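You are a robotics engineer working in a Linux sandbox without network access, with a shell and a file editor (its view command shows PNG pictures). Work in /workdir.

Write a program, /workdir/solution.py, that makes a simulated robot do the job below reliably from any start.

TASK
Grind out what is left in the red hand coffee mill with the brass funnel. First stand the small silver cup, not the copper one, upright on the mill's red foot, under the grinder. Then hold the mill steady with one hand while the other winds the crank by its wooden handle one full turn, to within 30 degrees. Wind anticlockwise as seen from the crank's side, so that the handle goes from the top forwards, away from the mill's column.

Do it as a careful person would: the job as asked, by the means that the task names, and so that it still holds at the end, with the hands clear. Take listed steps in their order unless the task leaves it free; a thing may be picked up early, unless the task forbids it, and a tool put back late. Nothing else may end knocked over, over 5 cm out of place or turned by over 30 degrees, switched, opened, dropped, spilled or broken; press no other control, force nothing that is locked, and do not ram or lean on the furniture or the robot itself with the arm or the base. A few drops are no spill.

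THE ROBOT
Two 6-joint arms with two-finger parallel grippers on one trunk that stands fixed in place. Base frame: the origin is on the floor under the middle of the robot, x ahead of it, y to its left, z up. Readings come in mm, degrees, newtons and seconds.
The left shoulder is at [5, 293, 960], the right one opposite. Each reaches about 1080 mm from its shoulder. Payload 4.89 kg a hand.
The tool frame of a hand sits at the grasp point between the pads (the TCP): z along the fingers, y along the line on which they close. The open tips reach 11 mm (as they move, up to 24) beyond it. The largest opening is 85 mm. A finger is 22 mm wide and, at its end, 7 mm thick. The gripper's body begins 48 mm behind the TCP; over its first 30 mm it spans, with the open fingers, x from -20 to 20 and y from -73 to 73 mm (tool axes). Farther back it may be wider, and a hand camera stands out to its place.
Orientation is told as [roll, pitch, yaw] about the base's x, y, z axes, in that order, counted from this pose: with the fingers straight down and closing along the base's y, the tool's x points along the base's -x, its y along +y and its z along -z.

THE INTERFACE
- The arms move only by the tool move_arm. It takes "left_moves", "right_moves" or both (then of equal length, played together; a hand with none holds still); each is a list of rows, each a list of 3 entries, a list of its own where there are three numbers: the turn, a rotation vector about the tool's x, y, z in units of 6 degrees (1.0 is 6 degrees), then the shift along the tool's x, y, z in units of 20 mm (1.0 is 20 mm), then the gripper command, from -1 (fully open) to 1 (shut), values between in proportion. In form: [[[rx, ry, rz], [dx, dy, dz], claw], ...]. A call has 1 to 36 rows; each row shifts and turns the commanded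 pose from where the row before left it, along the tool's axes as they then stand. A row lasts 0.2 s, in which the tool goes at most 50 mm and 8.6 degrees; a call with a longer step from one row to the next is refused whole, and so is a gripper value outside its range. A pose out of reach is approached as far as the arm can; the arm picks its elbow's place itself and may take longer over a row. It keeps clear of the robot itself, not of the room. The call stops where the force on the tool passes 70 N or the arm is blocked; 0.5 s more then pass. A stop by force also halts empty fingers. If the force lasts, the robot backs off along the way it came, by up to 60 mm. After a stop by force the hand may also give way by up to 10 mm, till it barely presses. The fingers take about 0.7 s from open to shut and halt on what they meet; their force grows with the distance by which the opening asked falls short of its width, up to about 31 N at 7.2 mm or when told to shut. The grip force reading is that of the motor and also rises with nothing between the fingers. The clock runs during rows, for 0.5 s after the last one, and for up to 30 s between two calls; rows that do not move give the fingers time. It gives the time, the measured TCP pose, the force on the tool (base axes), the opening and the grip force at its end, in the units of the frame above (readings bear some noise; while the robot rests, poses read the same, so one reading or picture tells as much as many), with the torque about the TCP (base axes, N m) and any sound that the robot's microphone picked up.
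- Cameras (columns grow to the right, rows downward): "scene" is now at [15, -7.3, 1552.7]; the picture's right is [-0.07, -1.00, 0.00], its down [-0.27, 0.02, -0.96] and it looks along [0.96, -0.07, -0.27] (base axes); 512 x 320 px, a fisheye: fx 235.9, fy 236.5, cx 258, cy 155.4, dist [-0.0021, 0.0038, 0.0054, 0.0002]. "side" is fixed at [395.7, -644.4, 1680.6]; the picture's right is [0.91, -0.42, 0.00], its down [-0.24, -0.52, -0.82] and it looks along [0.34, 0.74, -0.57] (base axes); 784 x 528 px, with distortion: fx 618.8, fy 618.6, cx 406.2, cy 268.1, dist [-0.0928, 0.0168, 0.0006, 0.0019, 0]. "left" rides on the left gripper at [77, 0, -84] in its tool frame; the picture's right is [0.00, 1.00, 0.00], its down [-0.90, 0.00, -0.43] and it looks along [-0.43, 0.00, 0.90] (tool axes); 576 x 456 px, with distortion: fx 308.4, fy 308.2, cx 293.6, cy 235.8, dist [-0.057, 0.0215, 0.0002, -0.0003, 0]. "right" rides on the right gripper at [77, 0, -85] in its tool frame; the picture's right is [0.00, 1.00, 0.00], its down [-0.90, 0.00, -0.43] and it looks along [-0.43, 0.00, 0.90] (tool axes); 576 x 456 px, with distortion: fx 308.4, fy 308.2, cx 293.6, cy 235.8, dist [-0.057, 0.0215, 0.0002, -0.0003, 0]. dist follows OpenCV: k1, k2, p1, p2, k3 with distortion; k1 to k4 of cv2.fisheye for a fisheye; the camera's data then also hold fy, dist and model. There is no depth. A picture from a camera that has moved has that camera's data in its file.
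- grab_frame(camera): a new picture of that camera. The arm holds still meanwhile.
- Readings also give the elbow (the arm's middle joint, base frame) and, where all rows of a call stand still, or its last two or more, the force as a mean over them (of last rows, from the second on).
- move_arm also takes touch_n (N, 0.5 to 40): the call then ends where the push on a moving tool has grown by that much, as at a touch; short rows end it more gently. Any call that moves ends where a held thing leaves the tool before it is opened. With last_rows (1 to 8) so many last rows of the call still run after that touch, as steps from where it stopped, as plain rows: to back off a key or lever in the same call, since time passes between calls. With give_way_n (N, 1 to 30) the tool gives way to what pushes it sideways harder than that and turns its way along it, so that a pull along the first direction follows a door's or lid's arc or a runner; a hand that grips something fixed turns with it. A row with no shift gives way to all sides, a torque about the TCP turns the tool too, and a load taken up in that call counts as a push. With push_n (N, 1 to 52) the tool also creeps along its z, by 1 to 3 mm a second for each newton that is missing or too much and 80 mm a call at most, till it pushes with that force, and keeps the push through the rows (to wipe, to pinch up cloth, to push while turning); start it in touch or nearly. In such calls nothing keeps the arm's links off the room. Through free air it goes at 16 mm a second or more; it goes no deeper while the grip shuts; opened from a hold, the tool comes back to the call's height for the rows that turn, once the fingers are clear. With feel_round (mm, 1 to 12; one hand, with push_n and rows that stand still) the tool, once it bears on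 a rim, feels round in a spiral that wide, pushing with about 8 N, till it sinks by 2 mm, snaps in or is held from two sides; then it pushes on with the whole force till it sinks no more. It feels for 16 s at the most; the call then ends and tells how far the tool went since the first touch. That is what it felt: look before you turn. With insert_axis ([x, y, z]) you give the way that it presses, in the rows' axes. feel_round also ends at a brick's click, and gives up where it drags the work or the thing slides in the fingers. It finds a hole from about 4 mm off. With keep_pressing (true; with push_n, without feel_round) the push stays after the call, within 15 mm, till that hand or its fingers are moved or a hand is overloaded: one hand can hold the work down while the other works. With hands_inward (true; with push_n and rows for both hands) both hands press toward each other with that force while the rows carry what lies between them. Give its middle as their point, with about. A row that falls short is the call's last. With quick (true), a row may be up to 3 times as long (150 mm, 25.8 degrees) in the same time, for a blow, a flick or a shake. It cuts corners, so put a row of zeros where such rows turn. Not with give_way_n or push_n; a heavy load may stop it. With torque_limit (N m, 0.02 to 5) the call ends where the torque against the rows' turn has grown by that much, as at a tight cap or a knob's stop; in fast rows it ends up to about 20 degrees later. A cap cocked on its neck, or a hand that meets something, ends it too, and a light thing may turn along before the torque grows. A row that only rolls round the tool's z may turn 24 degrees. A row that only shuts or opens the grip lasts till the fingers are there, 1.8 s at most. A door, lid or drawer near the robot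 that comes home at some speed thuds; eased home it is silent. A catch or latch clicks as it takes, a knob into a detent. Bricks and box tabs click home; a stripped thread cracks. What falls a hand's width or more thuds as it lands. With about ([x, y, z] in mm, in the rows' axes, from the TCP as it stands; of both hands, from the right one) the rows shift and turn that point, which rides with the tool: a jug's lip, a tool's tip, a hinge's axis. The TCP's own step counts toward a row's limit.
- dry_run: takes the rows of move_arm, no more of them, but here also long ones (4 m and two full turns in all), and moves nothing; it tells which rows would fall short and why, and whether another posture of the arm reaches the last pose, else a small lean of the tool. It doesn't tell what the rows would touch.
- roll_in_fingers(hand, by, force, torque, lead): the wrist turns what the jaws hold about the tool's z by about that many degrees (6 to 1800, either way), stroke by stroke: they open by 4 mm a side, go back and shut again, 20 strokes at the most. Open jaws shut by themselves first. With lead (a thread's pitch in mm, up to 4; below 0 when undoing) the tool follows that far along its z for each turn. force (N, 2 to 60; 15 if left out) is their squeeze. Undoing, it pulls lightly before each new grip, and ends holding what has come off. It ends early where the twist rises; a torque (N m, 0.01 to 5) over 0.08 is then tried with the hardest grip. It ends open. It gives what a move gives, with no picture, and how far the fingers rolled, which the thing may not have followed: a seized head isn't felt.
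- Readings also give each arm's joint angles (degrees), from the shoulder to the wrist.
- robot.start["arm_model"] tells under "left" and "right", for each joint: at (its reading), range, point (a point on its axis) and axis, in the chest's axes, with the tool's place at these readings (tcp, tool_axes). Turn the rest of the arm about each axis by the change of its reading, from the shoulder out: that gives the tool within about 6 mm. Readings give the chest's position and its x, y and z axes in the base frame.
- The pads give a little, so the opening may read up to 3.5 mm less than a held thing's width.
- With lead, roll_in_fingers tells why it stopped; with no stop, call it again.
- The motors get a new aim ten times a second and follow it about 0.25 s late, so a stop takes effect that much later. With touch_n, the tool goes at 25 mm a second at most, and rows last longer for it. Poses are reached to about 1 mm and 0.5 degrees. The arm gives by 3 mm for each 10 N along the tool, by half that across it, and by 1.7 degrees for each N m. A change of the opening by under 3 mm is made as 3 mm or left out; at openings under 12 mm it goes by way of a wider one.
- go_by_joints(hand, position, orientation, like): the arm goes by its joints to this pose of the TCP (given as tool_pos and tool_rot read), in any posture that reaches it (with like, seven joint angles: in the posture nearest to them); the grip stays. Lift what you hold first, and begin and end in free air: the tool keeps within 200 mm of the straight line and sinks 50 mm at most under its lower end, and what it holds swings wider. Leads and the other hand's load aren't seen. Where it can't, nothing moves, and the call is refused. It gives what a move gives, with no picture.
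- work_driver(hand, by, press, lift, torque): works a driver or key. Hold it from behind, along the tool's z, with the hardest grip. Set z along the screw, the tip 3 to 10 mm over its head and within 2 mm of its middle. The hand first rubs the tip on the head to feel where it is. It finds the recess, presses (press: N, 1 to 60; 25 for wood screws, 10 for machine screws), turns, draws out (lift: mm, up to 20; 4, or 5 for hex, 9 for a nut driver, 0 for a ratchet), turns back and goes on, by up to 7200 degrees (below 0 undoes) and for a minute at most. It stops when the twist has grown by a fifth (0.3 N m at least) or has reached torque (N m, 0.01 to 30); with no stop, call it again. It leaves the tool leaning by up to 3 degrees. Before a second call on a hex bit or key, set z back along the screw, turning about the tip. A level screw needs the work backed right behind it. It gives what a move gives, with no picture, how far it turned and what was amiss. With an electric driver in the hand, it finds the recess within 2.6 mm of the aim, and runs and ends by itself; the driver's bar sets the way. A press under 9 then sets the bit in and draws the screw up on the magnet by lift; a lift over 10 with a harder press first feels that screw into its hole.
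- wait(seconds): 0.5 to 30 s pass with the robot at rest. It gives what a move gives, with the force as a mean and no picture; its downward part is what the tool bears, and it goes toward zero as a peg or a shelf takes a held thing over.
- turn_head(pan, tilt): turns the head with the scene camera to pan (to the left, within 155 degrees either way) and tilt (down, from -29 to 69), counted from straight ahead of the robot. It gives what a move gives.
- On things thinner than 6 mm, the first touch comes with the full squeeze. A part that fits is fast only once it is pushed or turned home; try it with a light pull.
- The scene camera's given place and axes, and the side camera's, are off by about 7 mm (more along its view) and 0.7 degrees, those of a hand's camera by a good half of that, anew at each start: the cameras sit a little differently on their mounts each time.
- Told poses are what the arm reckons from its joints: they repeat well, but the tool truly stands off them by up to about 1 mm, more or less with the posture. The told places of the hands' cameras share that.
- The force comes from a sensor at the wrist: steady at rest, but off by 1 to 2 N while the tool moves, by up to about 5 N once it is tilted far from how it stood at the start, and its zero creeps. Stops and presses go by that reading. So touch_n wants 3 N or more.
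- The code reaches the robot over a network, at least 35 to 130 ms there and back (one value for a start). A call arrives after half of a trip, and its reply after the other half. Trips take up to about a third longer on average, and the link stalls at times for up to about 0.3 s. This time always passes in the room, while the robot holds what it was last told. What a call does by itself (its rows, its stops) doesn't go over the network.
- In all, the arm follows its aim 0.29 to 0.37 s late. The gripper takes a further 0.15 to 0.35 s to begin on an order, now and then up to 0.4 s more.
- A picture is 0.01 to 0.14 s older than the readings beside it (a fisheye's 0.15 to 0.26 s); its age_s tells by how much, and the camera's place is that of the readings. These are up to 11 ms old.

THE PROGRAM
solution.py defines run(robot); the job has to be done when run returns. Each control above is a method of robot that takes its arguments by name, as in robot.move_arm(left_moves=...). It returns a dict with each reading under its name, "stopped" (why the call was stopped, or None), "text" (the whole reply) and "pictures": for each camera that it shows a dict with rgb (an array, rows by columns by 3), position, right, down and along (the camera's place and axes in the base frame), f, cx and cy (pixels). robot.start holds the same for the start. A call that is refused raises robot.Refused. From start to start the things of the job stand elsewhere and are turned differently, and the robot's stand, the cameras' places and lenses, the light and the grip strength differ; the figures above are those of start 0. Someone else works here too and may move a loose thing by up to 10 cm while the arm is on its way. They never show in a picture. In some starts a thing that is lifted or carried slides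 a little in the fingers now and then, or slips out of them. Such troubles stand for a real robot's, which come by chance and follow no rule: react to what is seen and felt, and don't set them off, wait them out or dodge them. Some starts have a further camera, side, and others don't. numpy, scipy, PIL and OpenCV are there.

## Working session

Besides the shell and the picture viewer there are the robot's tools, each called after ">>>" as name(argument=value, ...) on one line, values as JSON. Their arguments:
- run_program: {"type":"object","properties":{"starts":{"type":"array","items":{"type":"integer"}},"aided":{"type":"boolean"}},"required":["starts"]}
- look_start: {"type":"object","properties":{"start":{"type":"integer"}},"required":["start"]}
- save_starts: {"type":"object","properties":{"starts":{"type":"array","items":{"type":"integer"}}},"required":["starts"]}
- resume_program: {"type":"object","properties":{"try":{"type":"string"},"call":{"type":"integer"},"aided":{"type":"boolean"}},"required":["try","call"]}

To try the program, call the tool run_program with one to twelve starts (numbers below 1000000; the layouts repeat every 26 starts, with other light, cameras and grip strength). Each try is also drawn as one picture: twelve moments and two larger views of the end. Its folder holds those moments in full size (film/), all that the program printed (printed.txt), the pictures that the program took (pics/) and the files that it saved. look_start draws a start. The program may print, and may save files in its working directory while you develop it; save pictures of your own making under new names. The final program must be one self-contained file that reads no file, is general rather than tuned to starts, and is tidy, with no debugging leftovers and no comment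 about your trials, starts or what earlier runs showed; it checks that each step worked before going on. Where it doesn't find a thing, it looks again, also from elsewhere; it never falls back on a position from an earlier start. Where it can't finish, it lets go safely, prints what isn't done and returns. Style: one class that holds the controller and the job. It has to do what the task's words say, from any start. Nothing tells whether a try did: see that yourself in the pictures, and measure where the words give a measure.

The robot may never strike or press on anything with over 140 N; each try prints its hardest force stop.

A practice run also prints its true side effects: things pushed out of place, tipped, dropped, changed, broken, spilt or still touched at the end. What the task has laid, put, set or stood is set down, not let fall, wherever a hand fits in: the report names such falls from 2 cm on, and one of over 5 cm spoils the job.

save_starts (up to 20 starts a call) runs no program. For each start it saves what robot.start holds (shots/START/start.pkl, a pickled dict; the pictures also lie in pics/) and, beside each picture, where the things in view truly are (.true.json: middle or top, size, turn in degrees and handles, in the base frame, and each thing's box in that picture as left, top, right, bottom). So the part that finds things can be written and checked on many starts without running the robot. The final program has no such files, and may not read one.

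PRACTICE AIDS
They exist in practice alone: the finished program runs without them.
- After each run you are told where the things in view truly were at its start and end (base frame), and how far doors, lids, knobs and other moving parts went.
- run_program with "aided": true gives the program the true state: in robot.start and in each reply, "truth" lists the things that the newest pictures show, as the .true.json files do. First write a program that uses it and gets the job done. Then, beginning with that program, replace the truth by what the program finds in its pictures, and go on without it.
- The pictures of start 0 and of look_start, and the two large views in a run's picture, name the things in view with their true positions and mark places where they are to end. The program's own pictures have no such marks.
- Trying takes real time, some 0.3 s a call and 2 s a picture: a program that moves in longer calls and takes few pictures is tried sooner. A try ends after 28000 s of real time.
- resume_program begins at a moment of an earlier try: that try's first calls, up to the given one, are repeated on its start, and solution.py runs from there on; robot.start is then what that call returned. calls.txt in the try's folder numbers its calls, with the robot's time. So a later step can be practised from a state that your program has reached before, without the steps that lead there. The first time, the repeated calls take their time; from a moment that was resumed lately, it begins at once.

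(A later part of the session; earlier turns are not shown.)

```bash
cd /workdir; ls; wc -l src/*.py dev/*.py; cat src/0_head.py
```

```text
data
dev
mont.py
pics
runs
shots
solution.py
src
start0
tab.py
v
  306 src/0_head.py
  235 src/1_sight.py
   62 src/2_plan.py
  148 src/3_control.py
   84 src/4_see.py
  157 src/5_plans.py
   36 dev/d1.py
   16 dev/e1.py
   15 dev/e2.py
   25 dev/e3.py
   44 dev/e4.py
   70 dev/kin.py
   47 dev/lib.py
    8 dev/t1.py
    7 dev/t10.py
   23 dev/t2.py
    9 dev/t3.py
   11 dev/t4.py
   20 dev/t5.py
   14 dev/t6.py
   24 dev/t7.py
   10 dev/t8.py
    5 dev/t9.py
   13 dev/t_col.py
    6 dev/t_k2.py
   15 dev/t_kin.py
   39 dev/vis.py
   56 dev/xlib.py
 1505 total
"""Stand the silver cup under the coffee mill, steady the mill and wind its crank once round.

Lengths are in mm and angles in degrees (joint angles in radians).  The mill's own frame stands
on the worktop under the spout, with x along the crank's axle and y toward the column.
"""
import itertools

import cv2
import numpy as np
from scipy import ndimage, optimize, sparse
from scipy.sparse import csgraph
from scipy.spatial.transform import Rotation

HANDS = ("left", "right")
OTHER = {"left": "right", "right": "left"}
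UP = np.array([0.0, 0.0, 1.0])

# The left arm; the right one is its mirror image.
MIRROR = np.array([1.0, -1.0, 1.0])
ARM_BASE = np.array([60.0, 420.0, 960.0])
UPPER_ARM, FOREARM, WRIST_ASIDE, WRIST, TOOL = 425.0, 392.0, 134.0, 100.0, 242.0
JOINT_LOW = np.radians([-120, -85, 14, -58, 18, -168])
JOINT_HIGH = np.radians([120, 100, 156, 262, 162, 168])
JOINT_REACH = np.array([700.0, 700.0, 500.0, 300.0, 250.0, 100.0])
PARKED = np.radians([-15, -25, 85, 70, 90, 0])
TOOL_DOWN = np.diag([-1.0, 1.0, -1.0])
OPEN = 85.0
LENS_PLACE, LENS_TILT = np.array([77.0, 0.0, -84.5]), 25.5

# The kitchen: a worktop of standard height with wall cupboards over its rear half.
WORKTOP, WORKTOP_DEPTH, EDGE_THICKNESS = 915.0, 635.0, 38.0
CUPBOARD_ABOVE, CUPBOARD_BEHIND, TALLEST = 520.0, 250.0, 430.0
CELL, MAP_FROM, MAP_TO = 10.0, np.array([-100.0, -650.0, 0.0]), np.array([650.0, 850.0, 560.0])

# Where the survey looks from: the hand, how far left of the mill, the aim (depth, left), the roll, high or low.
SURVEY = [("left", 600, (150, 380), 0, 0), ("left", 430, (170, 400), 70, 1), ("left", 300, (130, 200), 0, 0),
          ("left", 170, (170, 120), -70, 1), ("left", 20, (150, 80), 0, 0), ("right", -400, (150, -180), 0, 0),
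          ("right", -230, (170, -200), 70, 1), ("right", -120, (130, -80), 0, 0), ("right", 0, (170, -40), -70, 1),
          ("right", 150, (200, -20), 0, 1)]

# The mill and the cup, with heights counted from the worktop.
FOOT_TOP, AXLE, THROW, HANDLE_GRIP = 14.0, 157.0, 75.0, 124.0
CARRY, OVER, GATE, PUSH_OPENING = 12.0, 11.0, 125.0, 34.0
HANDLE_WIDTH, REGRIP, NOTCH = 22.5, 56.0, 15.0
COLUMN_Y, FUNNEL_TOP, FUNNEL_RADIUS = 80.0, 275.0, 59.0
FOOT_SPOTS = [(-56, -66), (0, -68), (56, -66), (-60, -30), (-60, 30), (-56, 80)]
CUP_RADIUS, CUP_BASE_RADIUS, CUP_HEIGHT = 40.0, 34.5, 60.0


def turn(axis, degrees):
    """Rotation matrices about the axis 'x', 'y' or 'z'."""
    angle = np.radians(np.asarray(degrees, float))
    vectors = angle.reshape(-1, 1) * np.eye(3)["xyz".index(axis)]
    return Rotation.from_rotvec(vectors).as_matrix().reshape(angle.shape + (3, 3))


def pointing(azimuth, pitch, roll=0.0):
    """Tool axes with the fingers along an azimuth and pitched down; unrolled, the camera is underneath."""
    return turn("z", azimuth) @ turn("y", np.subtract(pitch, 90.0)) @ TOOL_DOWN @ turn("z", roll)


def heading(azimuth):
    """Level unit vectors."""
    angle = np.radians(azimuth)
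    return np.stack([np.cos(angle), np.sin(angle), 0 * angle], -1)


def bearing(vector):
    return np.degrees(np.arctan2(vector[..., 1], vector[..., 0]))


def wrap(degrees):
    return (degrees + 180.0) % 360.0 - 180.0


def length(vectors):
    return np.sqrt((vectors * vectors).sum(-1))


def forward(hand, joints):
    """Link directions and points of an arm, and its tool pose, for any array of joint angles."""
    q1, q2, q3, q4, q5, q6 = (joints[..., i, None] for i in range(6))
    out = np.concatenate([np.cos(q1), -np.sin(q1), 0 * q1], -1)
    axle = np.concatenate([np.sin(q1), np.cos(q1), 0 * q1], -1)
    upper = np.sin(q2) * out + np.cos(q2) * UP
    fore = np.sin(q2 + q3) * out + np.cos(q2 + q3) * UP
    dip = q2 + q3 - q4
    link = np.cos(dip) * out - np.sin(dip) * UP
    below = -np.sin(dip) * out - np.cos(dip) * UP
    tool_z = np.sin(q5) * below - np.cos(q5) * axle
    tool_x = -np.cos(q6) * link - np.sin(q6) * (np.sin(q5) * axle + np.cos(q5) * below)
    elbow = ARM_BASE + UPPER_ARM * upper
    wrist = elbow + FOREARM * fore
    centre = wrist - WRIST_ASIDE * axle + WRIST * link
    arm = dict(base=ARM_BASE + 0 * out, axle=axle, upper=upper, fore=fore, link=link, elbow=elbow, wrist=wrist,
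               centre=centre, place=centre + TOOL * tool_z, x=tool_x, z=tool_z)
    if hand == "right":
        arm = {name: value * MIRROR for name, value in arm.items()}
    arm["axes"] = np.stack([arm["x"], np.cross(arm["z"], arm["x"]), arm["z"]], -1)
    return arm


def inverse(hand, place, axes):
    """Joint angles for any array of tool poses; the elbow is straight where a pose is out of reach."""
    mirror = MIRROR if hand == "right" else 1.0
    place, tool_x, tool_z = np.broadcast_arrays(place * mirror, axes[..., 0] * mirror, axes[..., 2] * mirror)
    centre = place - TOOL * tool_z - ARM_BASE
    radius = np.maximum(length(centre[..., :2]), WRIST_ASIDE)
    q1 = -np.arctan2(centre[..., 1], centre[..., 0]) - np.arcsin(WRIST_ASIDE / radius)
    out = np.stack([np.cos(q1), -np.sin(q1), 0 * q1], -1)
    axle = np.stack([np.sin(q1), np.cos(q1), 0 * q1], -1)
    q5 = np.arccos(np.clip(-(tool_z * axle).sum(-1), -1, 1))
    dip = np.arctan2(-(tool_z * out).sum(-1), -tool_z[..., 2])
    link = np.cos(dip)[..., None] * out - np.sin(dip)[..., None] * UP
    q6 = np.arctan2(-(tool_x * np.cross(link, tool_z)).sum(-1), -(tool_x * link).sum(-1))
    wrist = centre - WRIST * link
    ahead, above = (wrist * out).sum(-1), wrist[..., 2]
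    bend = (ahead ** 2 + above ** 2 - UPPER_ARM ** 2 - FOREARM ** 2) / (2 * UPPER_ARM * FOREARM)
    q3 = np.arccos(np.clip(bend, -1, 1))
    q2 = np.arctan2(ahead, above) - np.arctan2(FOREARM * np.sin(q3), UPPER_ARM + FOREARM * np.cos(q3))
    q4 = (q2 + q3 - dip + 1.35) % (2 * np.pi) - 1.35
    return np.stack([q1, q2, q3, q4, q5, q6], -1)


def tip_advance(width):
    """How much farther the fingertips reach at this opening than when fully open."""
    return np.sqrt(57.2 ** 2 - (width / 2 - 4.9) ** 2) - 43.1


def gripper_balls(width):
    """Balls (x, y, z, radius) that cover the gripper in its tool frame; the first twelve are the pads."""
    half, ahead, shut = width / 2, tip_advance(width), 1 - width / OPEN
    balls = [(x, side * (half + 6), z + ahead, 7) for side in (1, -1) for x in (-5, 5) for z in (5, -7, -19)]
    for side in (1, -1):
        knuckle = np.array([0, side * (half + 20), ahead - 43, 14])
        driver = np.array([0, side * (58 - 10 * shut), 23 * shut - 84, 14])
        balls += [(0, side * (half + 10), ahead - 35, 13), knuckle, (knuckle + driver) / 2, driver]
        balls += [(x, side * (half - 2 + 8 * shut), ahead - 49, 11) for x in (-9, 9)]
        balls += [(0, side * 15, -69, 21), (0, side * 22, -90, 22)]
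        balls += [(-42, side * 7, z, 17) for z in (-94, -110)]
    balls += [(80, 0, -99, 19), (52, 0, -113, 10)]
    balls += [(0, 0, -z, 42) for z in (120, 148, 176, 204, 232, 260)]
    return np.array(balls, float)


def arm_balls(hand, joints, width):
    """Centres and radii of balls that cover a whole arm: the gripper's 40 first, then back to the base."""
    arm, gripper = forward(hand, joints), gripper_balls(width)
    axle = arm["axle"]
    links = [(arm["centre"] - s * arm["link"], 44) for s in (40, 78, 114)]
    links += [(arm["wrist"] - s * axle, 44) for s in (95, 55, 20, -12)]
    links += [(arm["elbow"] - 7 * axle + s * arm["fore"], 44) for s in np.linspace(350, 60, 7)]
    links += [(arm["elbow"] - s * axle, 62) for s in (20, 85, 150)]
    links += [(arm["base"] - 138 * axle + s * arm["upper"], 56) for s in np.linspace(365, 65, 6)]
    links += [(arm["base"] - s * axle, 65) for s in (150, 75, 0)] + [(arm["base"] - 90 * UP, 70)]
    on_tool = arm["place"][..., None, :] + gripper[:, :3] @ np.swapaxes(arm["axes"], -1, -2)
    centres = np.concatenate([on_tool, np.stack([centre for centre, _ in links], -2)], -2)
    return centres.astype(np.float32), np.array([*gripper[:, 3], *(r for _, r in links)], np.float32)


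def ball_gap(centres, radii, others, other_radii):
    """The smallest gap between two sets of balls."""
    squares = ((centres ** 2).sum(-1)[..., :, None] + (others ** 2).sum(-1)[..., None, :]
               - 2 * centres @ np.swapaxes(others, -1, -2))
    return (np.sqrt(np.maximum(squares, 0)) - radii[:, None] - other_radii).min((-1, -2))


def outside(*excesses):
    """Signed distance from a solid, given how far a point exceeds each of its bounds."""
    beyond = np.sqrt(sum(np.maximum(excess, 0) ** 2 for excess in excesses))
    return beyond + np.minimum(np.maximum.reduce(excesses), 0)


def from_segment(u, v, start, end):
    """Distance of the points (u, v) from a segment in their plane."""
    du, dv = end[0] - start[0], end[1] - start[1]
    share = np.clip(((u - start[0]) * du + (v - start[1]) * dv) / (du * du + dv * dv), 0, 1)
    return np.hypot(u - start[0] - share * du, v - start[1] - share * dv)


def mill_distance(points, crank):
    """Distance from the mill of points in its frame; crank is an angle, or None for its whole sweep."""
    x, y, z = points[..., 0], points[..., 1], points[..., 2]
    round_spout, round_axle = np.hypot(x, y), np.hypot(y, z - AXLE)
    parts = [outside(outside(abs(x) - 50, abs(y - 7.5) - 67.5) - 25, z - FOOT_TOP),
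             outside(outside(abs(x) - 22, abs(y - COLUMN_Y) - 10) - 8, z - 189),
             outside(abs(x) - 22, abs(y - 50) - 20, abs(z - 169) - 16),
             outside(round_axle - 40, abs(x) - 35),
             outside(round_axle - 7, abs(x - 60) - 26),
             outside(round_spout - 16, abs(z - 155) - 49),
             from_segment(round_spout, z, (18, 194), (56, 235)) - 3,
             from_segment(round_spout, z, (56, 235), (FUNNEL_RADIUS - 1, FUNNEL_TOP - 3)) - 3]
    if crank is None:
        parts.append(outside(round_axle - THROW - 12, abs(x - 110) - 37))
    else:
        crank = np.asarray(crank)[..., None] if np.ndim(crank) else crank
        tip = (-THROW * np.sin(np.radians(crank)), AXLE + THROW * np.cos(np.radians(crank)))
        parts.append(outside(from_segment(y, z, (0, AXLE), tip) - 7, abs(x - 79) - 6))
        parts.append(outside(np.hypot(y - tip[0], z - tip[1]) - 12, abs(x - 115) - 32))
    return np.minimum.reduce(parts)


def ring(radius, count=20):
    angle = np.linspace(0, 2 * np.pi, count, endpoint=False)
    return radius * np.stack([np.cos(angle), np.sin(angle)], -1)


def upright(outlines):
    """Corner points of a convex solid from level outlines, given as (points, height)."""
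    return np.vstack([np.column_stack([points, np.full(len(points), height)]) for points, height in outlines])


def rounded_box(half_x, y_from, y_to, z_from, z_to, corner):
    arc = ring(corner, 16)
    middle, half = np.array([0, (y_from + y_to) / 2]), np.array([half_x, (y_to - y_from) / 2]) - corner
    outline = np.vstack([middle + half * sign + arc[(arc * sign >= -1e-9).all(1)]
                         for sign in np.array([(1, 1), (1, -1), (-1, 1), (-1, -1)])])
    return upright([(outline, z_from), (outline, z_to)])


def along_axle(radius, x_from, x_to, z=AXLE):
    return upright([(ring(radius), x_from), (ring(radius), x_to)])[:, [2, 0, 1]] + [0, 0, z]


# Convex pieces of the things as the cameras see them.
RED_BODY = [rounded_box(75, -85, 100, 0, FOOT_TOP, 25), rounded_box(30, 62, 98, FOOT_TOP, 187, 9),
            rounded_box(20, 30, 70, 155, 183, 2), along_axle(39, -35, 35), upright([(ring(15), 107), (ring(15), 130)])]
FUNNEL = upright([(ring(22), 195), (ring(57, 32), 235), (ring(60, 32), FUNNEL_TOP)])
SHAFT = along_axle(5, 35, 75)
CRANK_ARM = rounded_box(5, -6, 6, AXLE - 3, AXLE + THROW + 3, 3) + [78, 0, 0]
HANDLE = along_axle(11.3, 83, 146, AXLE + THROW)
MILL_MARKS = np.vstack([upright([(ring(48, 8), 245), (ring(52, 8), 270)]),
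                        rounded_box(66, -76, 91, FOOT_TOP, FOOT_TOP, 20)[:20:2],
                        [(x, 88, z) for x in (-20, 20) for z in (50, 90, 130, 175)]])
SPHERE = upright([(ring(np.cos(angle), 10), np.sin(angle)) for angle in np.linspace(-1.3, 1.3, 5)])
CUP = upright([(ring(CUP_BASE_RADIUS, 32), 0), (ring(CUP_RADIUS, 32), CUP_HEIGHT)])


def project(view, points):
    """Pixels of points in a picture; points that the camera cannot see land far outside it."""
    offset = points - view["position"]
    x, y, z = offset @ view["right"], offset @ view["down"], offset @ view["along"]
    k = view["dist"]
    if view["model"] == "fisheye":
        radius = np.hypot(x, y) + 1e-9
        angle = np.arctan2(radius, z)
        square = angle ** 2
        scale = angle * (1 + square * (k[0] + square * (k[1] + square * (k[2] + square * k[3])))) / radius
        u, v = x * scale, y * scale
    else:
        z = np.maximum(z, 1e-2 * np.hypot(x, y) + 1e-6)
        x, y = x / z, y / z
        square = np.minimum(x * x + y * y, 2.5)
        scale = 1 + square * (k[0] + square * (k[1] + square * k[4]))
        u = x * scale + 2 * k[2] * x * y + k[3] * (square + 2 * x * x)
        v = y * scale + 2 * k[3] * x * y + k[2] * (square + 2 * y * y)
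    return np.stack([view["cx"] + view["f"] * u, view["cy"] + view["fy"] * v], -1)


def remounted(view, error):
    """A view whose camera is shifted (mm) and turned (degrees) from where it was told, along its own axes."""
    position, axes = view["told"]
    right, down, along = Rotation.from_rotvec(error[3:], degrees=True).as_matrix().T @ axes
    return dict(view, position=position + error[:3] @ axes, right=right, down=down, along=along)


def sample(image, pixels, fill=0.0):
    """Values of an image at any array of pixels."""
    flat = np.clip(pixels.reshape(-1, 2), -9999, 9999).astype(np.float32)
    padded = np.vstack([flat, np.zeros((-len(flat) % 1024, 2), np.float32)]).reshape(-1, 1024, 2)
    values = cv2.remap(image, padded, None, cv2.INTER_LINEAR, borderValue=(fill,) * 4)
    return values.reshape((-1,) + image.shape[2:])[:len(flat)].reshape(pixels.shape[:-1] + image.shape[2:])


def blur(image, sigma):
    return cv2.GaussianBlur(np.asarray(image, np.float32), (0, 0), sigma)


def ramp(values, low, high):
    return np.clip((values - low) / (high - low), 0, 1)


def grow(mask, radius):
    disc = cv2.getStructuringElement(cv2.MORPH_ELLIPSE, (2 * radius + 1,) * 2)
    return cv2.dilate(mask.astype(np.uint8), disc) > 0


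def silhouette(view, solids, box=None, fine=1):
    """How much of each pixel (of a box: left, top, right, bottom) the convex solids cover."""
    left, top, right, bottom = box or (0, 0, *view["rgb"].shape[1::-1])
    image = np.zeros(((bottom - top) * fine, (right - left) * fine), np.uint8)
    for solid in solids:
        pixels = (np.clip(project(view, solid), -3000, 3000) - (left, top) + 0.5) * fine - 0.5
        cv2.fillConvexPoly(image, cv2.convexHull(np.round(pixels * 16).astype(np.int32)), 255, shift=4)
    return cv2.resize(image, (right - left, bottom - top), interpolation=cv2.INTER_AREA).astype(np.float32) / 255


def placed(points, pose):
    """Points of the mill's frame in the base frame, for a pose (x, y, yaw)."""
    return points @ turn("z", pose[2]).T + [pose[0], pose[1], WORKTOP]


def cranked(points, angle):
    """Points of the crank when it is wound by an angle."""
    return (points - AXLE * UP) @ turn("x", angle).T + AXLE * UP
```

```bash
cd /workdir; cat src/1_sight.py
```

```text
def hues(view, sigma=0.8):
    """How red against green and how green against blue each pixel is, whatever its brightness."""
    logs = np.log(blur(view["rgb"], sigma) + 5)
    return logs[..., :2] - logs[..., 1:]


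def paints(view):
    """How much each pixel looks like the mill's red and like its brass."""
    warm, yellow = np.moveaxis(hues(view), -1, 0)
    return ramp(warm - 1.2 * np.maximum(yellow, 0), 0.12, 0.32), ramp(yellow - 1.2 * np.maximum(warm, 0), 0.2, 0.4)


def level_grid(xs, ys):
    return np.stack([*np.meshgrid(xs, ys, indexing="ij"), np.full((len(xs), len(ys)), WORKTOP)], -1)


def spot_mill(view):
    """Where a picture shows a brass funnel over a red drum over a red foot, or None."""
    red, brass = paints(view)
    spots = level_grid(np.arange(-200, 1400, 10.0), np.arange(-1400, 1400, 10.0))

    def cover(paint, radius, height):
        offsets = upright([(ring(radius, 8), height)])
        return sample(paint, project(view, spots[:, :, None] + offsets)).mean(-1)

    score = (cover(brass, 30, 255) * cover(red, 15, AXLE - 10) * cover(red, 58, FOOT_TOP)
             * (1 - cover(red, 150, FOOT_TOP)))
    score = blur(score, 1.0)
    best = np.unravel_index(score.argmax(), score.shape)
    return spots[best] if score[best] > 0.12 else None


def spot_edge(view, mill):
    """The worktop's front edge near the mill: the bearing into the worktop, and the edge's distance along it."""
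    hue = hues(view, 1.2)
    stone = np.median(sample(hue, project(view, mill + upright([(ring(r, 24), 0) for r in (130, 160)]))), 0)
    alike = np.exp(-((hue - stone) ** 2).sum(-1) / 0.15 ** 2).astype(np.float32)
    sideways, depths = np.arange(-450, 451, 15.0), np.arange(-560, 40, 4.0)
    found = []
    for inward in bearing(mill) + np.arange(-75, 76.0):
        points = mill - EDGE_THICKNESS * UP + depths[:, None, None] * heading(inward)
        share = sample(alike, project(view, points + sideways[:, None] * heading(inward + 90)), 0.5).mean(1)
        step = np.convolve(share, np.repeat([1, -1], 8) / 8, "valid")
        found.append((step.max(), inward, mill @ heading(inward) + depths[step.argmax() + 8] - 2))
    step, inward, distance = max(found)
    return (inward, distance) if step > 0.3 else None


def speckles(view, plane):
    """The fine pattern that a picture shows at the points of a plane, and where it shows them."""
    pixels = project(view, plane)
    grey = np.sqrt(sample(view["rgb"], pixels).mean(-1))
    return blur(grey, 0.8) - blur(grey, 5), sample(view["seen"], pixels) > 0.99


def peak(values):
    """Where a grid of values is highest, to a fraction of a cell; None if that is on its border."""
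    i, j = np.unravel_index(values.argmax(), values.shape)
    if not (0 < i < values.shape[0] - 1 and 0 < j < values.shape[1] - 1):
        return None
    lines = values[i - 1:i + 2, j], values[i, j - 1:j + 2]
    return np.array([i, j]) + [(a - c) / (2 * (a - 2 * b + c) - 1e-9) for a, b, c in lines]


def mounting_errors(views, plane, reach, half=13):
    """Each camera's error on its mount, from how the worktop's pattern differs in place between pictures."""
    patterns = [speckles(view, plane) for view in views]
    whole = [ndimage.minimum_filter(seen, 2 * half + 1) for _, seen in patterns]
    cell = np.array([plane[1, 0] - plane[0, 0], plane[0, 1] - plane[0, 0]])
    border = half + reach
    pairs, points = [], []
    for i, j in itertools.product(*(range(border, size - border, 2 * half) for size in plane.shape[:2])):
        for a, b in itertools.combinations([n for n, seen in enumerate(whole) if seen[i, j]], 2):
            match = cv2.matchTemplate(patterns[b][0][i - border:i + border + 1, j - border:j + border + 1],
                                      patterns[a][0][i - half:i + half + 1, j - half:j + half + 1], cv2.TM_CCOEFF_NORMED)
            found = peak(match) if match.max() > 0.7 else None
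            if found is not None:
                pairs.append((a, b))
                points.append((plane[i, j], plane[i, j] + (found - reach) @ cell))
    if len(pairs) < 40:
        return None
    pairs, cameras = np.array(pairs), sorted({view["camera"] for view in views})

    def frames(some):
        return (np.array([view["position"] for view in some])[pairs],
                np.array([[view["right"], view["down"], view["along"]] for view in some])[pairs])

    lenses, axes = frames(views)
    rays = np.einsum("npij,npj->npi", axes, np.array(points) - lenses)

    def misfits(errors):
        lenses, axes = frames([remounted(v, errors.reshape(-1, 6)[cameras.index(v["camera"])]) for v in views])
        sights = np.einsum("npij,npi->npj", axes, rays)
        hits = lenses + sights * ((WORKTOP - lenses[..., 2]) / sights[..., 2])[..., None]
        gaps = (hits[:, 0] - hits[:, 1])[:, :2]
        gaps = gaps / (1 + (length(gaps) / 2)[:, None] ** 2) ** 0.3
        return np.concatenate([gaps.ravel() / 3, errors / np.tile(np.repeat([4, 0.45], 3), len(cameras))])

    errors = optimize.least_squares(misfits, np.zeros(6 * len(cameras)), diff_step=None, x_scale="jac").x
    return dict(zip(cameras, errors.reshape(-1, 6)))


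def outline(view, solids, covers=()):
    """Points on the visible outline of some convex solids, and its outward direction there in the picture."""
    points, normals = [], []
    for solid in solids:
        pixels = np.clip(project(view, solid), -2000, 2000)
        hull = cv2.convexHull(pixels.astype(np.float32), returnPoints=False)[:, 0]
        hull = np.append(hull, hull[0])
        sides = np.diff(pixels[hull], axis=0)
        passed = np.concatenate([[0], np.cumsum(length(sides) + 1e-9)])
        marks = np.arange(0, passed[-1], 3.0)
        points.append(np.stack([np.interp(marks, passed, column) for column in solid[hull].T], -1))
        side = sides[np.searchsorted(passed, marks, "right") - 1]
        normals.append(side[:, ::-1] * [1, -1] / (length(side)[:, None] + 1e-9))
    points, normals = np.vstack(points), np.vstack(normals)
    pixels = project(view, points)
    clear = cv2.erode(view["seen"] * (1 - silhouette(view, covers)), np.ones((7, 7)), borderValue=0)
    keep = (sample(clear, pixels) > 0.9) & (sample(silhouette(view, solids), pixels + 2.5 * normals) < 0.1)
    return points[keep], normals[keep]


def profiles(image, pixels, normals, reach):
    """An image's values on short lines across an outline, and the offsets at which they lie."""
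    offsets = np.arange(-reach, reach + 0.1, 0.5)
    return sample(image, pixels[:, None] + offsets[:, None] * normals[:, None]), offsets


def search_mill(views, near, reach):
    """The pose within reach of a place at which most of the mill falls on its colours in all pictures."""
    offsets = np.arange(-reach, reach + 1, 12.0)
    poses = np.stack(np.meshgrid(near[0] + offsets, near[1] + offsets, np.arange(0, 360.0, 10)), -1).reshape(-1, 3)
    points = MILL_MARKS @ np.swapaxes(turn("z", poses[:, 2]), -1, -2) + (poses * [1, 1, 0] + WORKTOP * UP)[:, None]
    score = 0
    for view in views:
        red, brass = paints(view)
        pixels = project(view, points)
        funnel = MILL_MARKS[:, 2] > 200
        for paint, marks in ((brass, funnel), (np.maximum(red, brass), ~funnel)):
            paint = blur(paint * view["seen"] + 0.6 * (1 - view["seen"]), 2)
            score = score + sample(paint, pixels[:, marks], 0.6).sum(-1)
    return poses[score.argmax()]


def fit_mill(views, pose, crank, cup=None):
    """The mill's pose with its outlines drawn onto the edges of its colours, and the share of them that fit."""
    colours = [paints(view) for view in views]
    pose = np.array(pose, float)
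    for reach in (10, 6, 4, 3):
        funnel = placed(FUNNEL, pose)
        covers = [placed(cranked(part, crank), pose) for part in (HANDLE, CRANK_ARM, SHAFT)]
        covers += [] if cup is None else [CUP + cup]
        slopes, gaps, found = [], [], []
        for view, (red, brass) in zip(views, colours):
            for kind, paint, solids, hiding in ((0, red, [placed(part, pose) for part in RED_BODY], [funnel, *covers]),
                                                (1, brass, [funnel], covers)):
                points, normals = outline(view, solids, hiding)
                if len(points) == 0:
                    continue
                pixels = project(view, points)
                values, offsets = profiles(paint, pixels, normals, reach + 1.5)
                fall = values[:, :-6] - values[:, 6:]
                weights = np.maximum(fall - 0.8 * fall.max(1, keepdims=True), 0) + 1e-9
                gaps.append(weights @ offsets[3:-3] / weights.sum(1))
                found.append(fall.max(1) > 0.4)
                swing = np.radians(1) * np.cross(UP, points - [pose[0], pose[1], 0])
                moves = [((project(view, points + shift) - pixels) * normals).sum(1) for shift in (*np.eye(3)[:2], swing)]
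                slopes.append(np.column_stack([*moves, np.tile(np.eye(2)[kind], (len(points), 1))]))
        if sum(map(np.sum, found)) < 30:
            return pose, 0.0
        slopes, gaps, found = map(np.concatenate, (slopes, gaps, found))
        change = np.zeros(5)
        for _ in range(8):
            weighted = slopes.T * found / (1 + ((gaps - slopes @ change) / (reach / 4)) ** 2)
            change = np.linalg.solve(weighted @ slopes + np.diag([0.02, 0.02, 0.1, 5, 5]), weighted @ gaps)
        pose += change[:3]
    return pose, np.mean(found & (abs(gaps - slopes @ change) < 1.5))


def find_rim(views, plane, stone):
    """Where the silver cup's rim lies in a plane of 2 mm cells, and how clearly: a ring of edges round a grey inside."""
    u, v = np.meshgrid(*[np.arange(-44, 45, 2.0)] * 2, indexing="ij")
    radius, angle = np.hypot(u, v), np.arctan2(v, u)
    hoop = np.exp(-((radius - CUP_RADIUS + 0.5) / 2) ** 2)
    hoop, disc = hoop / hoop.sum(), (radius < 33) / (radius < 33).sum()
    edges = greys = sights = 0
    for view in views:
        pixels = project(view, plane)
        seen = sample(view["seen"], pixels)
        down, across = np.gradient(blur(np.sqrt(sample(view["rgb"].astype(np.float32), pixels)), 0.7), axis=(0, 1))
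        strength = seen / ((down ** 2 + across ** 2).sum(-1) + 0.06)
        edge = (cv2.filter2D((down ** 2 - across ** 2).sum(-1) * strength, -1, hoop * np.cos(2 * angle))
                + cv2.filter2D((2 * down * across).sum(-1) * strength, -1, hoop * np.sin(2 * angle)))
        warm, yellow = np.moveaxis(sample(hues(view), pixels) - stone[view["camera"]], -1, 0)
        grey = ramp(-yellow, 0, 0.1) * ramp(-warm, -0.2, -0.1) * seen
        sight = cv2.filter2D(seen, -1, hoop)
        edges, sights = edges + edge, sights + sight
        greys = greys + cv2.filter2D(grey, -1, disc) * np.maximum(edge, 0)
    score = np.minimum(edges, 1.5 * greys) / (sights + 0.5)
    found = peak(score)
    if found is None:
        return None, 0.0
    return plane[0, 0] + found @ [plane[1, 0] - plane[0, 0], plane[0, 1] - plane[0, 0]], score.max()


def bare_worktop(views, plane, stone):
    """For each picture, where on a plane of 2 mm cells it shows the worktop, with the pattern that another one shows."""
    curves = []
    for view in views:
        pattern, seen = speckles(view, plane)
        bends = np.stack([ndimage.gaussian_filter(pattern, 1.7, order) for order in ((2, 0), (0, 2))], -1)
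        floor = 0.5 * np.sqrt(blur(bends ** 2, 4))[seen].mean(0)
        curves.append(seen[..., None] * bends / np.sqrt(blur(bends ** 2, 2) + floor ** 2))
    bare = []
    for view, curve in zip(views, curves):
        agreement = np.max([blur(curve * other, 4).min(-1) for other in curves if other is not curve], 0)
        warm, yellow = np.moveaxis(blur(sample(hues(view), project(view, plane)), 3) - stone[view["camera"]], -1, 0)
        found = (agreement > 0.4) & (abs(warm - 0.06) < 0.12) & (abs(yellow - 0.03) < 0.14)
        labels, _ = ndimage.label(grow(~grow(~found, 3), 3))
        found = (np.bincount(labels.ravel()) > 900)[labels] & (labels > 0)
        glare = grow(sample(view["rgb"], project(view, plane)).min(-1) > 210, 4)
        bare.append(~grow(~grow(found, 6), 6) | glare & ~grow(~grow(found, 14), 14))
    return bare


def without(view, solids):
    """A view in which known solids are masked like the robot's own arms."""
    return dict(view, seen=view["seen"] * ~grow(silhouette(view, solids) > 0, 3))


def mill_solids(pose, crank, foot=True):
    parts = [*RED_BODY[0 if foot else 1:], FUNNEL, SHAFT, cranked(CRANK_ARM, crank), cranked(HANDLE, crank)]
    return [placed(part, pose) for part in parts]
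```

```bash
cd /workdir; cat src/2_plan.py src/3_control.py
```

```text
def between(start, end, count):
    return start + np.linspace(0, 1, count)[:, None] * (end - start)


def route(start, goal, slack, weights, spread):
    """The corners of a short way between two states that keeps slack(states) up, or None.

    The weights turn a state's change into mm; the way round is sought within about spread mm.
    """
    random = np.random.default_rng(0)
    ends = slack(np.array([start, goal]))
    for wanted, count in ((25, 150), (8, 250), (0, 400)):
        scatter = random.normal(size=(count, len(start))) * random.uniform(0.1, 1, (count, 1)) * spread / weights
        nodes = between(start, goal, count) + scatter
        nodes = np.vstack([start, goal, nodes[slack(nodes) > wanted]])
        costs = length((nodes[:, None] - nodes) * weights) + 60
        checked = set()
        for _ in range(count):
            reach, before = csgraph.dijkstra(costs, indices=1, return_predecessors=True)
            if reach[0] > 1e6:
                break
            way = [0]
            while way[-1] != 1:
                way.append(before[way[-1]])
            for a, b in zip(way, way[1:]):
                if (a, b) in checked:
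                    continue
                states = between(nodes[a], nodes[b], int(costs[a, b] / 12))
                from_ends = length((states[:, None] - nodes[:2]) * weights)
                needed = np.minimum(wanted, (np.minimum(ends, wanted) - 2 + 0.1 * from_ends).min(1))
                if (slack(states) < needed).any():
                    costs[a, b] = costs[b, a] = 1e9
                    break
                checked.add((a, b))
            else:
                return nodes[way]
    return None


def holds():
    """Ways to hold the mill, as (place, axes, opening before, width when held, cost) in its frame."""
    found = []
    for pitch in np.arange(15.0, 81, 10):
        for height in (110, 140, 168):
            found.append(((0, COLUMN_Y + 3, height), pointing(-90, pitch), OPEN, 60, 0))
        found.append(((-8, COLUMN_Y, 120), pointing(0, pitch), 56, 36, 0))
    for round_rim, pitch, side in itertools.product(np.arange(0.0, 360, 15), (45, 55, 65, 78, 90), (1, -1)):
        axes = pointing(round_rim + 90 * side, pitch)
        found.append((FUNNEL_RADIUS * heading(round_rim) + (FUNNEL_TOP - 10) * UP - 9 * axes[:, 2], axes, 30, 4, 8))
    for (x, y), swing, pitch in itertools.product(FOOT_SPOTS, (-60, -30, 0, 30, 60), (35, 50, 65)):
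        axes = pointing(np.degrees(np.arctan2(-y, -x)) + swing, pitch)
        found.append(((x, y, FOOT_TOP) - axes @ (9, 0, 23), axes, 0, 0, 25))
    return [(np.array(place, float), axes @ turn("z", roll), *rest) for place, axes, *rest in found for roll in (0, 180)]


def handle_grip(wound, roll, tilt):
    """The tool's pose on the handle, in the mill's frame: rolled about the handle and tilted away from its line."""
    axes = turn("x", roll) @ pointing(180.0, tilt)
    middle = (turn("x", wound) @ [HANDLE_GRIP, 0, THROW]) + AXLE * UP
    return middle - 6 * axes[..., 2], axes


class Trouble(Exception):
    """A step did not work."""


class MillJob:
    """The robot's controller and the job that it does."""

    def __init__(self, robot):
        self.robot = robot
        self.now = robot.start
        self.aim = {hand: self.pose(hand) for hand in HANDS}
        self.opening = dict.fromkeys(HANDS, OPEN)
        self.mounts = {camera: np.zeros(6) for camera in (*HANDS, "scene")}
        self.stone = {}
        self.corner = self.counter_axes = self.clutter = None
        self.mill = self.cup = None
        self.crank = 0.0

    # ---- Readings and moves

    def pose(self, hand):
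        axes = Rotation.from_euler("xyz", self.now[hand + "_tool_rot"], degrees=True).as_matrix() @ TOOL_DOWN
        return np.array(self.now[hand + "_tool_pos"], float), axes

    def joints(self, hand):
        return inverse(hand, *self.pose(hand))

    def width(self, hand):
        return float(np.clip(self.now[hand + "_width"], 0, OPEN))

    def force(self, hand):
        return np.array(self.now[hand + "_contact_force"], float)

    def move(self, hand, poses, step=20.0, swing=6.0, loaded=False, **options):
        """Take a hand through poses, by at most step mm and swing degrees a row; False if it was stopped."""
        rows, claw = [], 1 - 2 * self.opening[hand] / OPEN
        place, axes = self.aim[hand]
        for goal, goal_axes in poses:
            spin = Rotation.from_matrix(axes.T @ goal_axes).as_rotvec(degrees=True)
            count = int(max(length(goal - place) / step, length(spin) / swing)) + 1
            for _ in range(count):
                rows.append([(spin / count / 6).tolist(), (axes.T @ (goal - place) / count / 20).tolist(), claw])
                axes = axes @ Rotation.from_rotvec(spin / count, degrees=True).as_matrix()
            place = goal
        for first in range(0, len(rows), 36):
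            self.now = self.robot.move_arm(**{hand + "_moves": rows[first:first + 36]}, **options)
            if self.now["stopped"]:
                break
        self.aim[hand] = (place, axes) if loaded and not self.now["stopped"] else self.pose(hand)
        return not self.now["stopped"]

    def grip(self, hand, opening):
        """Drive the fingers to an opening; returns the width at which they come to rest."""
        self.opening[hand] = opening
        self.now = self.robot.move_arm(**{hand + "_moves": [[[0, 0, 0], [0, 0, 0], 1 - 2 * opening / OPEN]]})
        return self.width(hand)

    def travel(self, hand, goal):
        """Take an empty hand to the given joint angles, round whatever is in its way."""
        for _ in range(3):
            way = route(self.joints(hand), goal, lambda joints: self.slack(hand, joints), JOINT_REACH, 350)
            if way is None:
                break
            if all(self.sweep(hand, start, end) for start, end in zip(way, way[1:])):
                return
        raise Trouble(f"the {hand} arm found no free way")

    def sweep(self, hand, start, end):
        """Move an arm straight by its joints, slowly where there is little room."""
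        joints = between(start, end, 60)
        arm = forward(hand, joints)
        pace = 15 + 25 * ramp(ndimage.minimum_filter1d(self.slack(hand, joints), 9), 10, 80)
        rows = np.maximum(length(np.diff(arm["place"], axis=0)) / pace[1:], np.degrees(length(end - start)) / 59 / 8)
        passed = np.concatenate([[0], np.cumsum(rows + 1e-6)])
        shares = np.interp(np.linspace(0, passed[-1], int(passed[-1]) + 2), passed, np.linspace(0, 1, 60))
        arm = forward(hand, start + shares[1:, None] * (end - start))
        return self.move(hand, zip(arm["place"], arm["axes"]), step=45, swing=8.4)

    def park(self, hand):
        self.travel(hand, PARKED)

    # ---- Room to move

    def on_counter(self, points):
        """Points as depth behind the worktop's edge, distance to the left of the mill and height."""
        return (points - self.corner) @ self.counter_axes

    def in_mill(self, points, mill=None):
        mill = self.mill if mill is None else mill
        return (points - [mill[0], mill[1], WORKTOP]) @ turn("z", mill[2])

    def room_distance(self, points):
        """Distance of points from the furniture, the things on the worktop and the robot's mast."""
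        from_mast = length(points[..., :2])
        if self.corner is None:
            return np.minimum.reduce([from_mast - 110, 640 - from_mast, points[..., 2] - 1000])
        local = self.on_counter(points)
        depth, aside, height = np.moveaxis(local, -1, 0)
        if self.clutter is None:
            things = outside(20 - depth, height - TALLEST)
        else:
            cells = np.moveaxis((local - MAP_FROM) / CELL, -1, 0)
            things = ndimage.map_coordinates(self.clutter, cells, order=1, mode="nearest")
            things = things + np.maximum(MAP_FROM[0] - depth, 0)
        known = np.maximum(750 - abs(aside - 100), 780 - from_mast)
        cupboard = outside(CUPBOARD_BEHIND - depth, CUPBOARD_ABOVE - height)
        return np.minimum.reduce([from_mast - 110, things, known, cupboard])

    def slack(self, hand, joints, width=None, other=None, crank="now", mill=None, touch=False, cup=True):
        """By how much an arm clears everything, beyond the margins that it should keep, in each posture.

        other is the other arm's (joints, width), or False to leave it out; with touch the pads may meet the mill.
        """
        centres, radii = arm_balls(hand, joints, self.width(hand) if width is None else width)
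        moving, sizes = centres[..., :-4, :], radii[:-4]
        on_hand = np.arange(len(sizes)) < 40
        gaps = [self.room_distance(moving) - sizes - np.where(on_hand, 6, 15),
                moving[..., 2] - WORKTOP - sizes - np.where(on_hand, 5, 15)]
        if self.mill is not None:
            margins = np.where(on_hand, 3.0, 15.0)
            margins[:12] = -40 if touch else 0
            angle = self.crank if isinstance(crank, str) else crank
            gaps.append(mill_distance(self.in_mill(moving, mill), angle) - sizes - margins)
        if cup and self.cup is not None:
            offset = moving - self.cup
            gaps.append(outside(length(offset[..., :2]) - CUP_RADIUS, offset[..., 2] - CUP_HEIGHT) - sizes - 4)
        gaps = [gap.min(-1) for gap in gaps]
        gaps.append(ball_gap(centres[..., :36, :], radii[:36], centres[..., 47:, :], radii[47:]) - 15)
        gaps.append(np.minimum(joints - JOINT_LOW, JOINT_HIGH - joints).min(-1) * 600)
        if other is not False:
            other = other or (self.joints(OTHER[hand]), self.width(OTHER[hand]))
            gaps.append(ball_gap(centres, radii, *arm_balls(OTHER[hand], *other)) - 22)
        return np.minimum.reduce(gaps)

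    # ---- Looking

    def look(self, camera):
        """A new picture, with the camera's mounting error taken out and the robot's own arms masked."""
        view = dict(self.robot.grab_frame(camera=camera)["pictures"][camera], camera=camera)
        view["told"] = np.array(view["position"], float), np.array([view[k] for k in ("right", "down", "along")], float)
        view = remounted(view, self.mounts[camera])
        centres, radii = map(np.concatenate, zip(*(arm_balls(h, self.joints(h), self.width(h)) for h in HANDS)))
        ahead = (centres - view["position"]) @ view["along"] > radii
        balls = centres[ahead, None] + (radii[ahead, None, None] + 3) * SPHERE
        view["seen"] = 1 - silhouette(view, balls)
        return view
```

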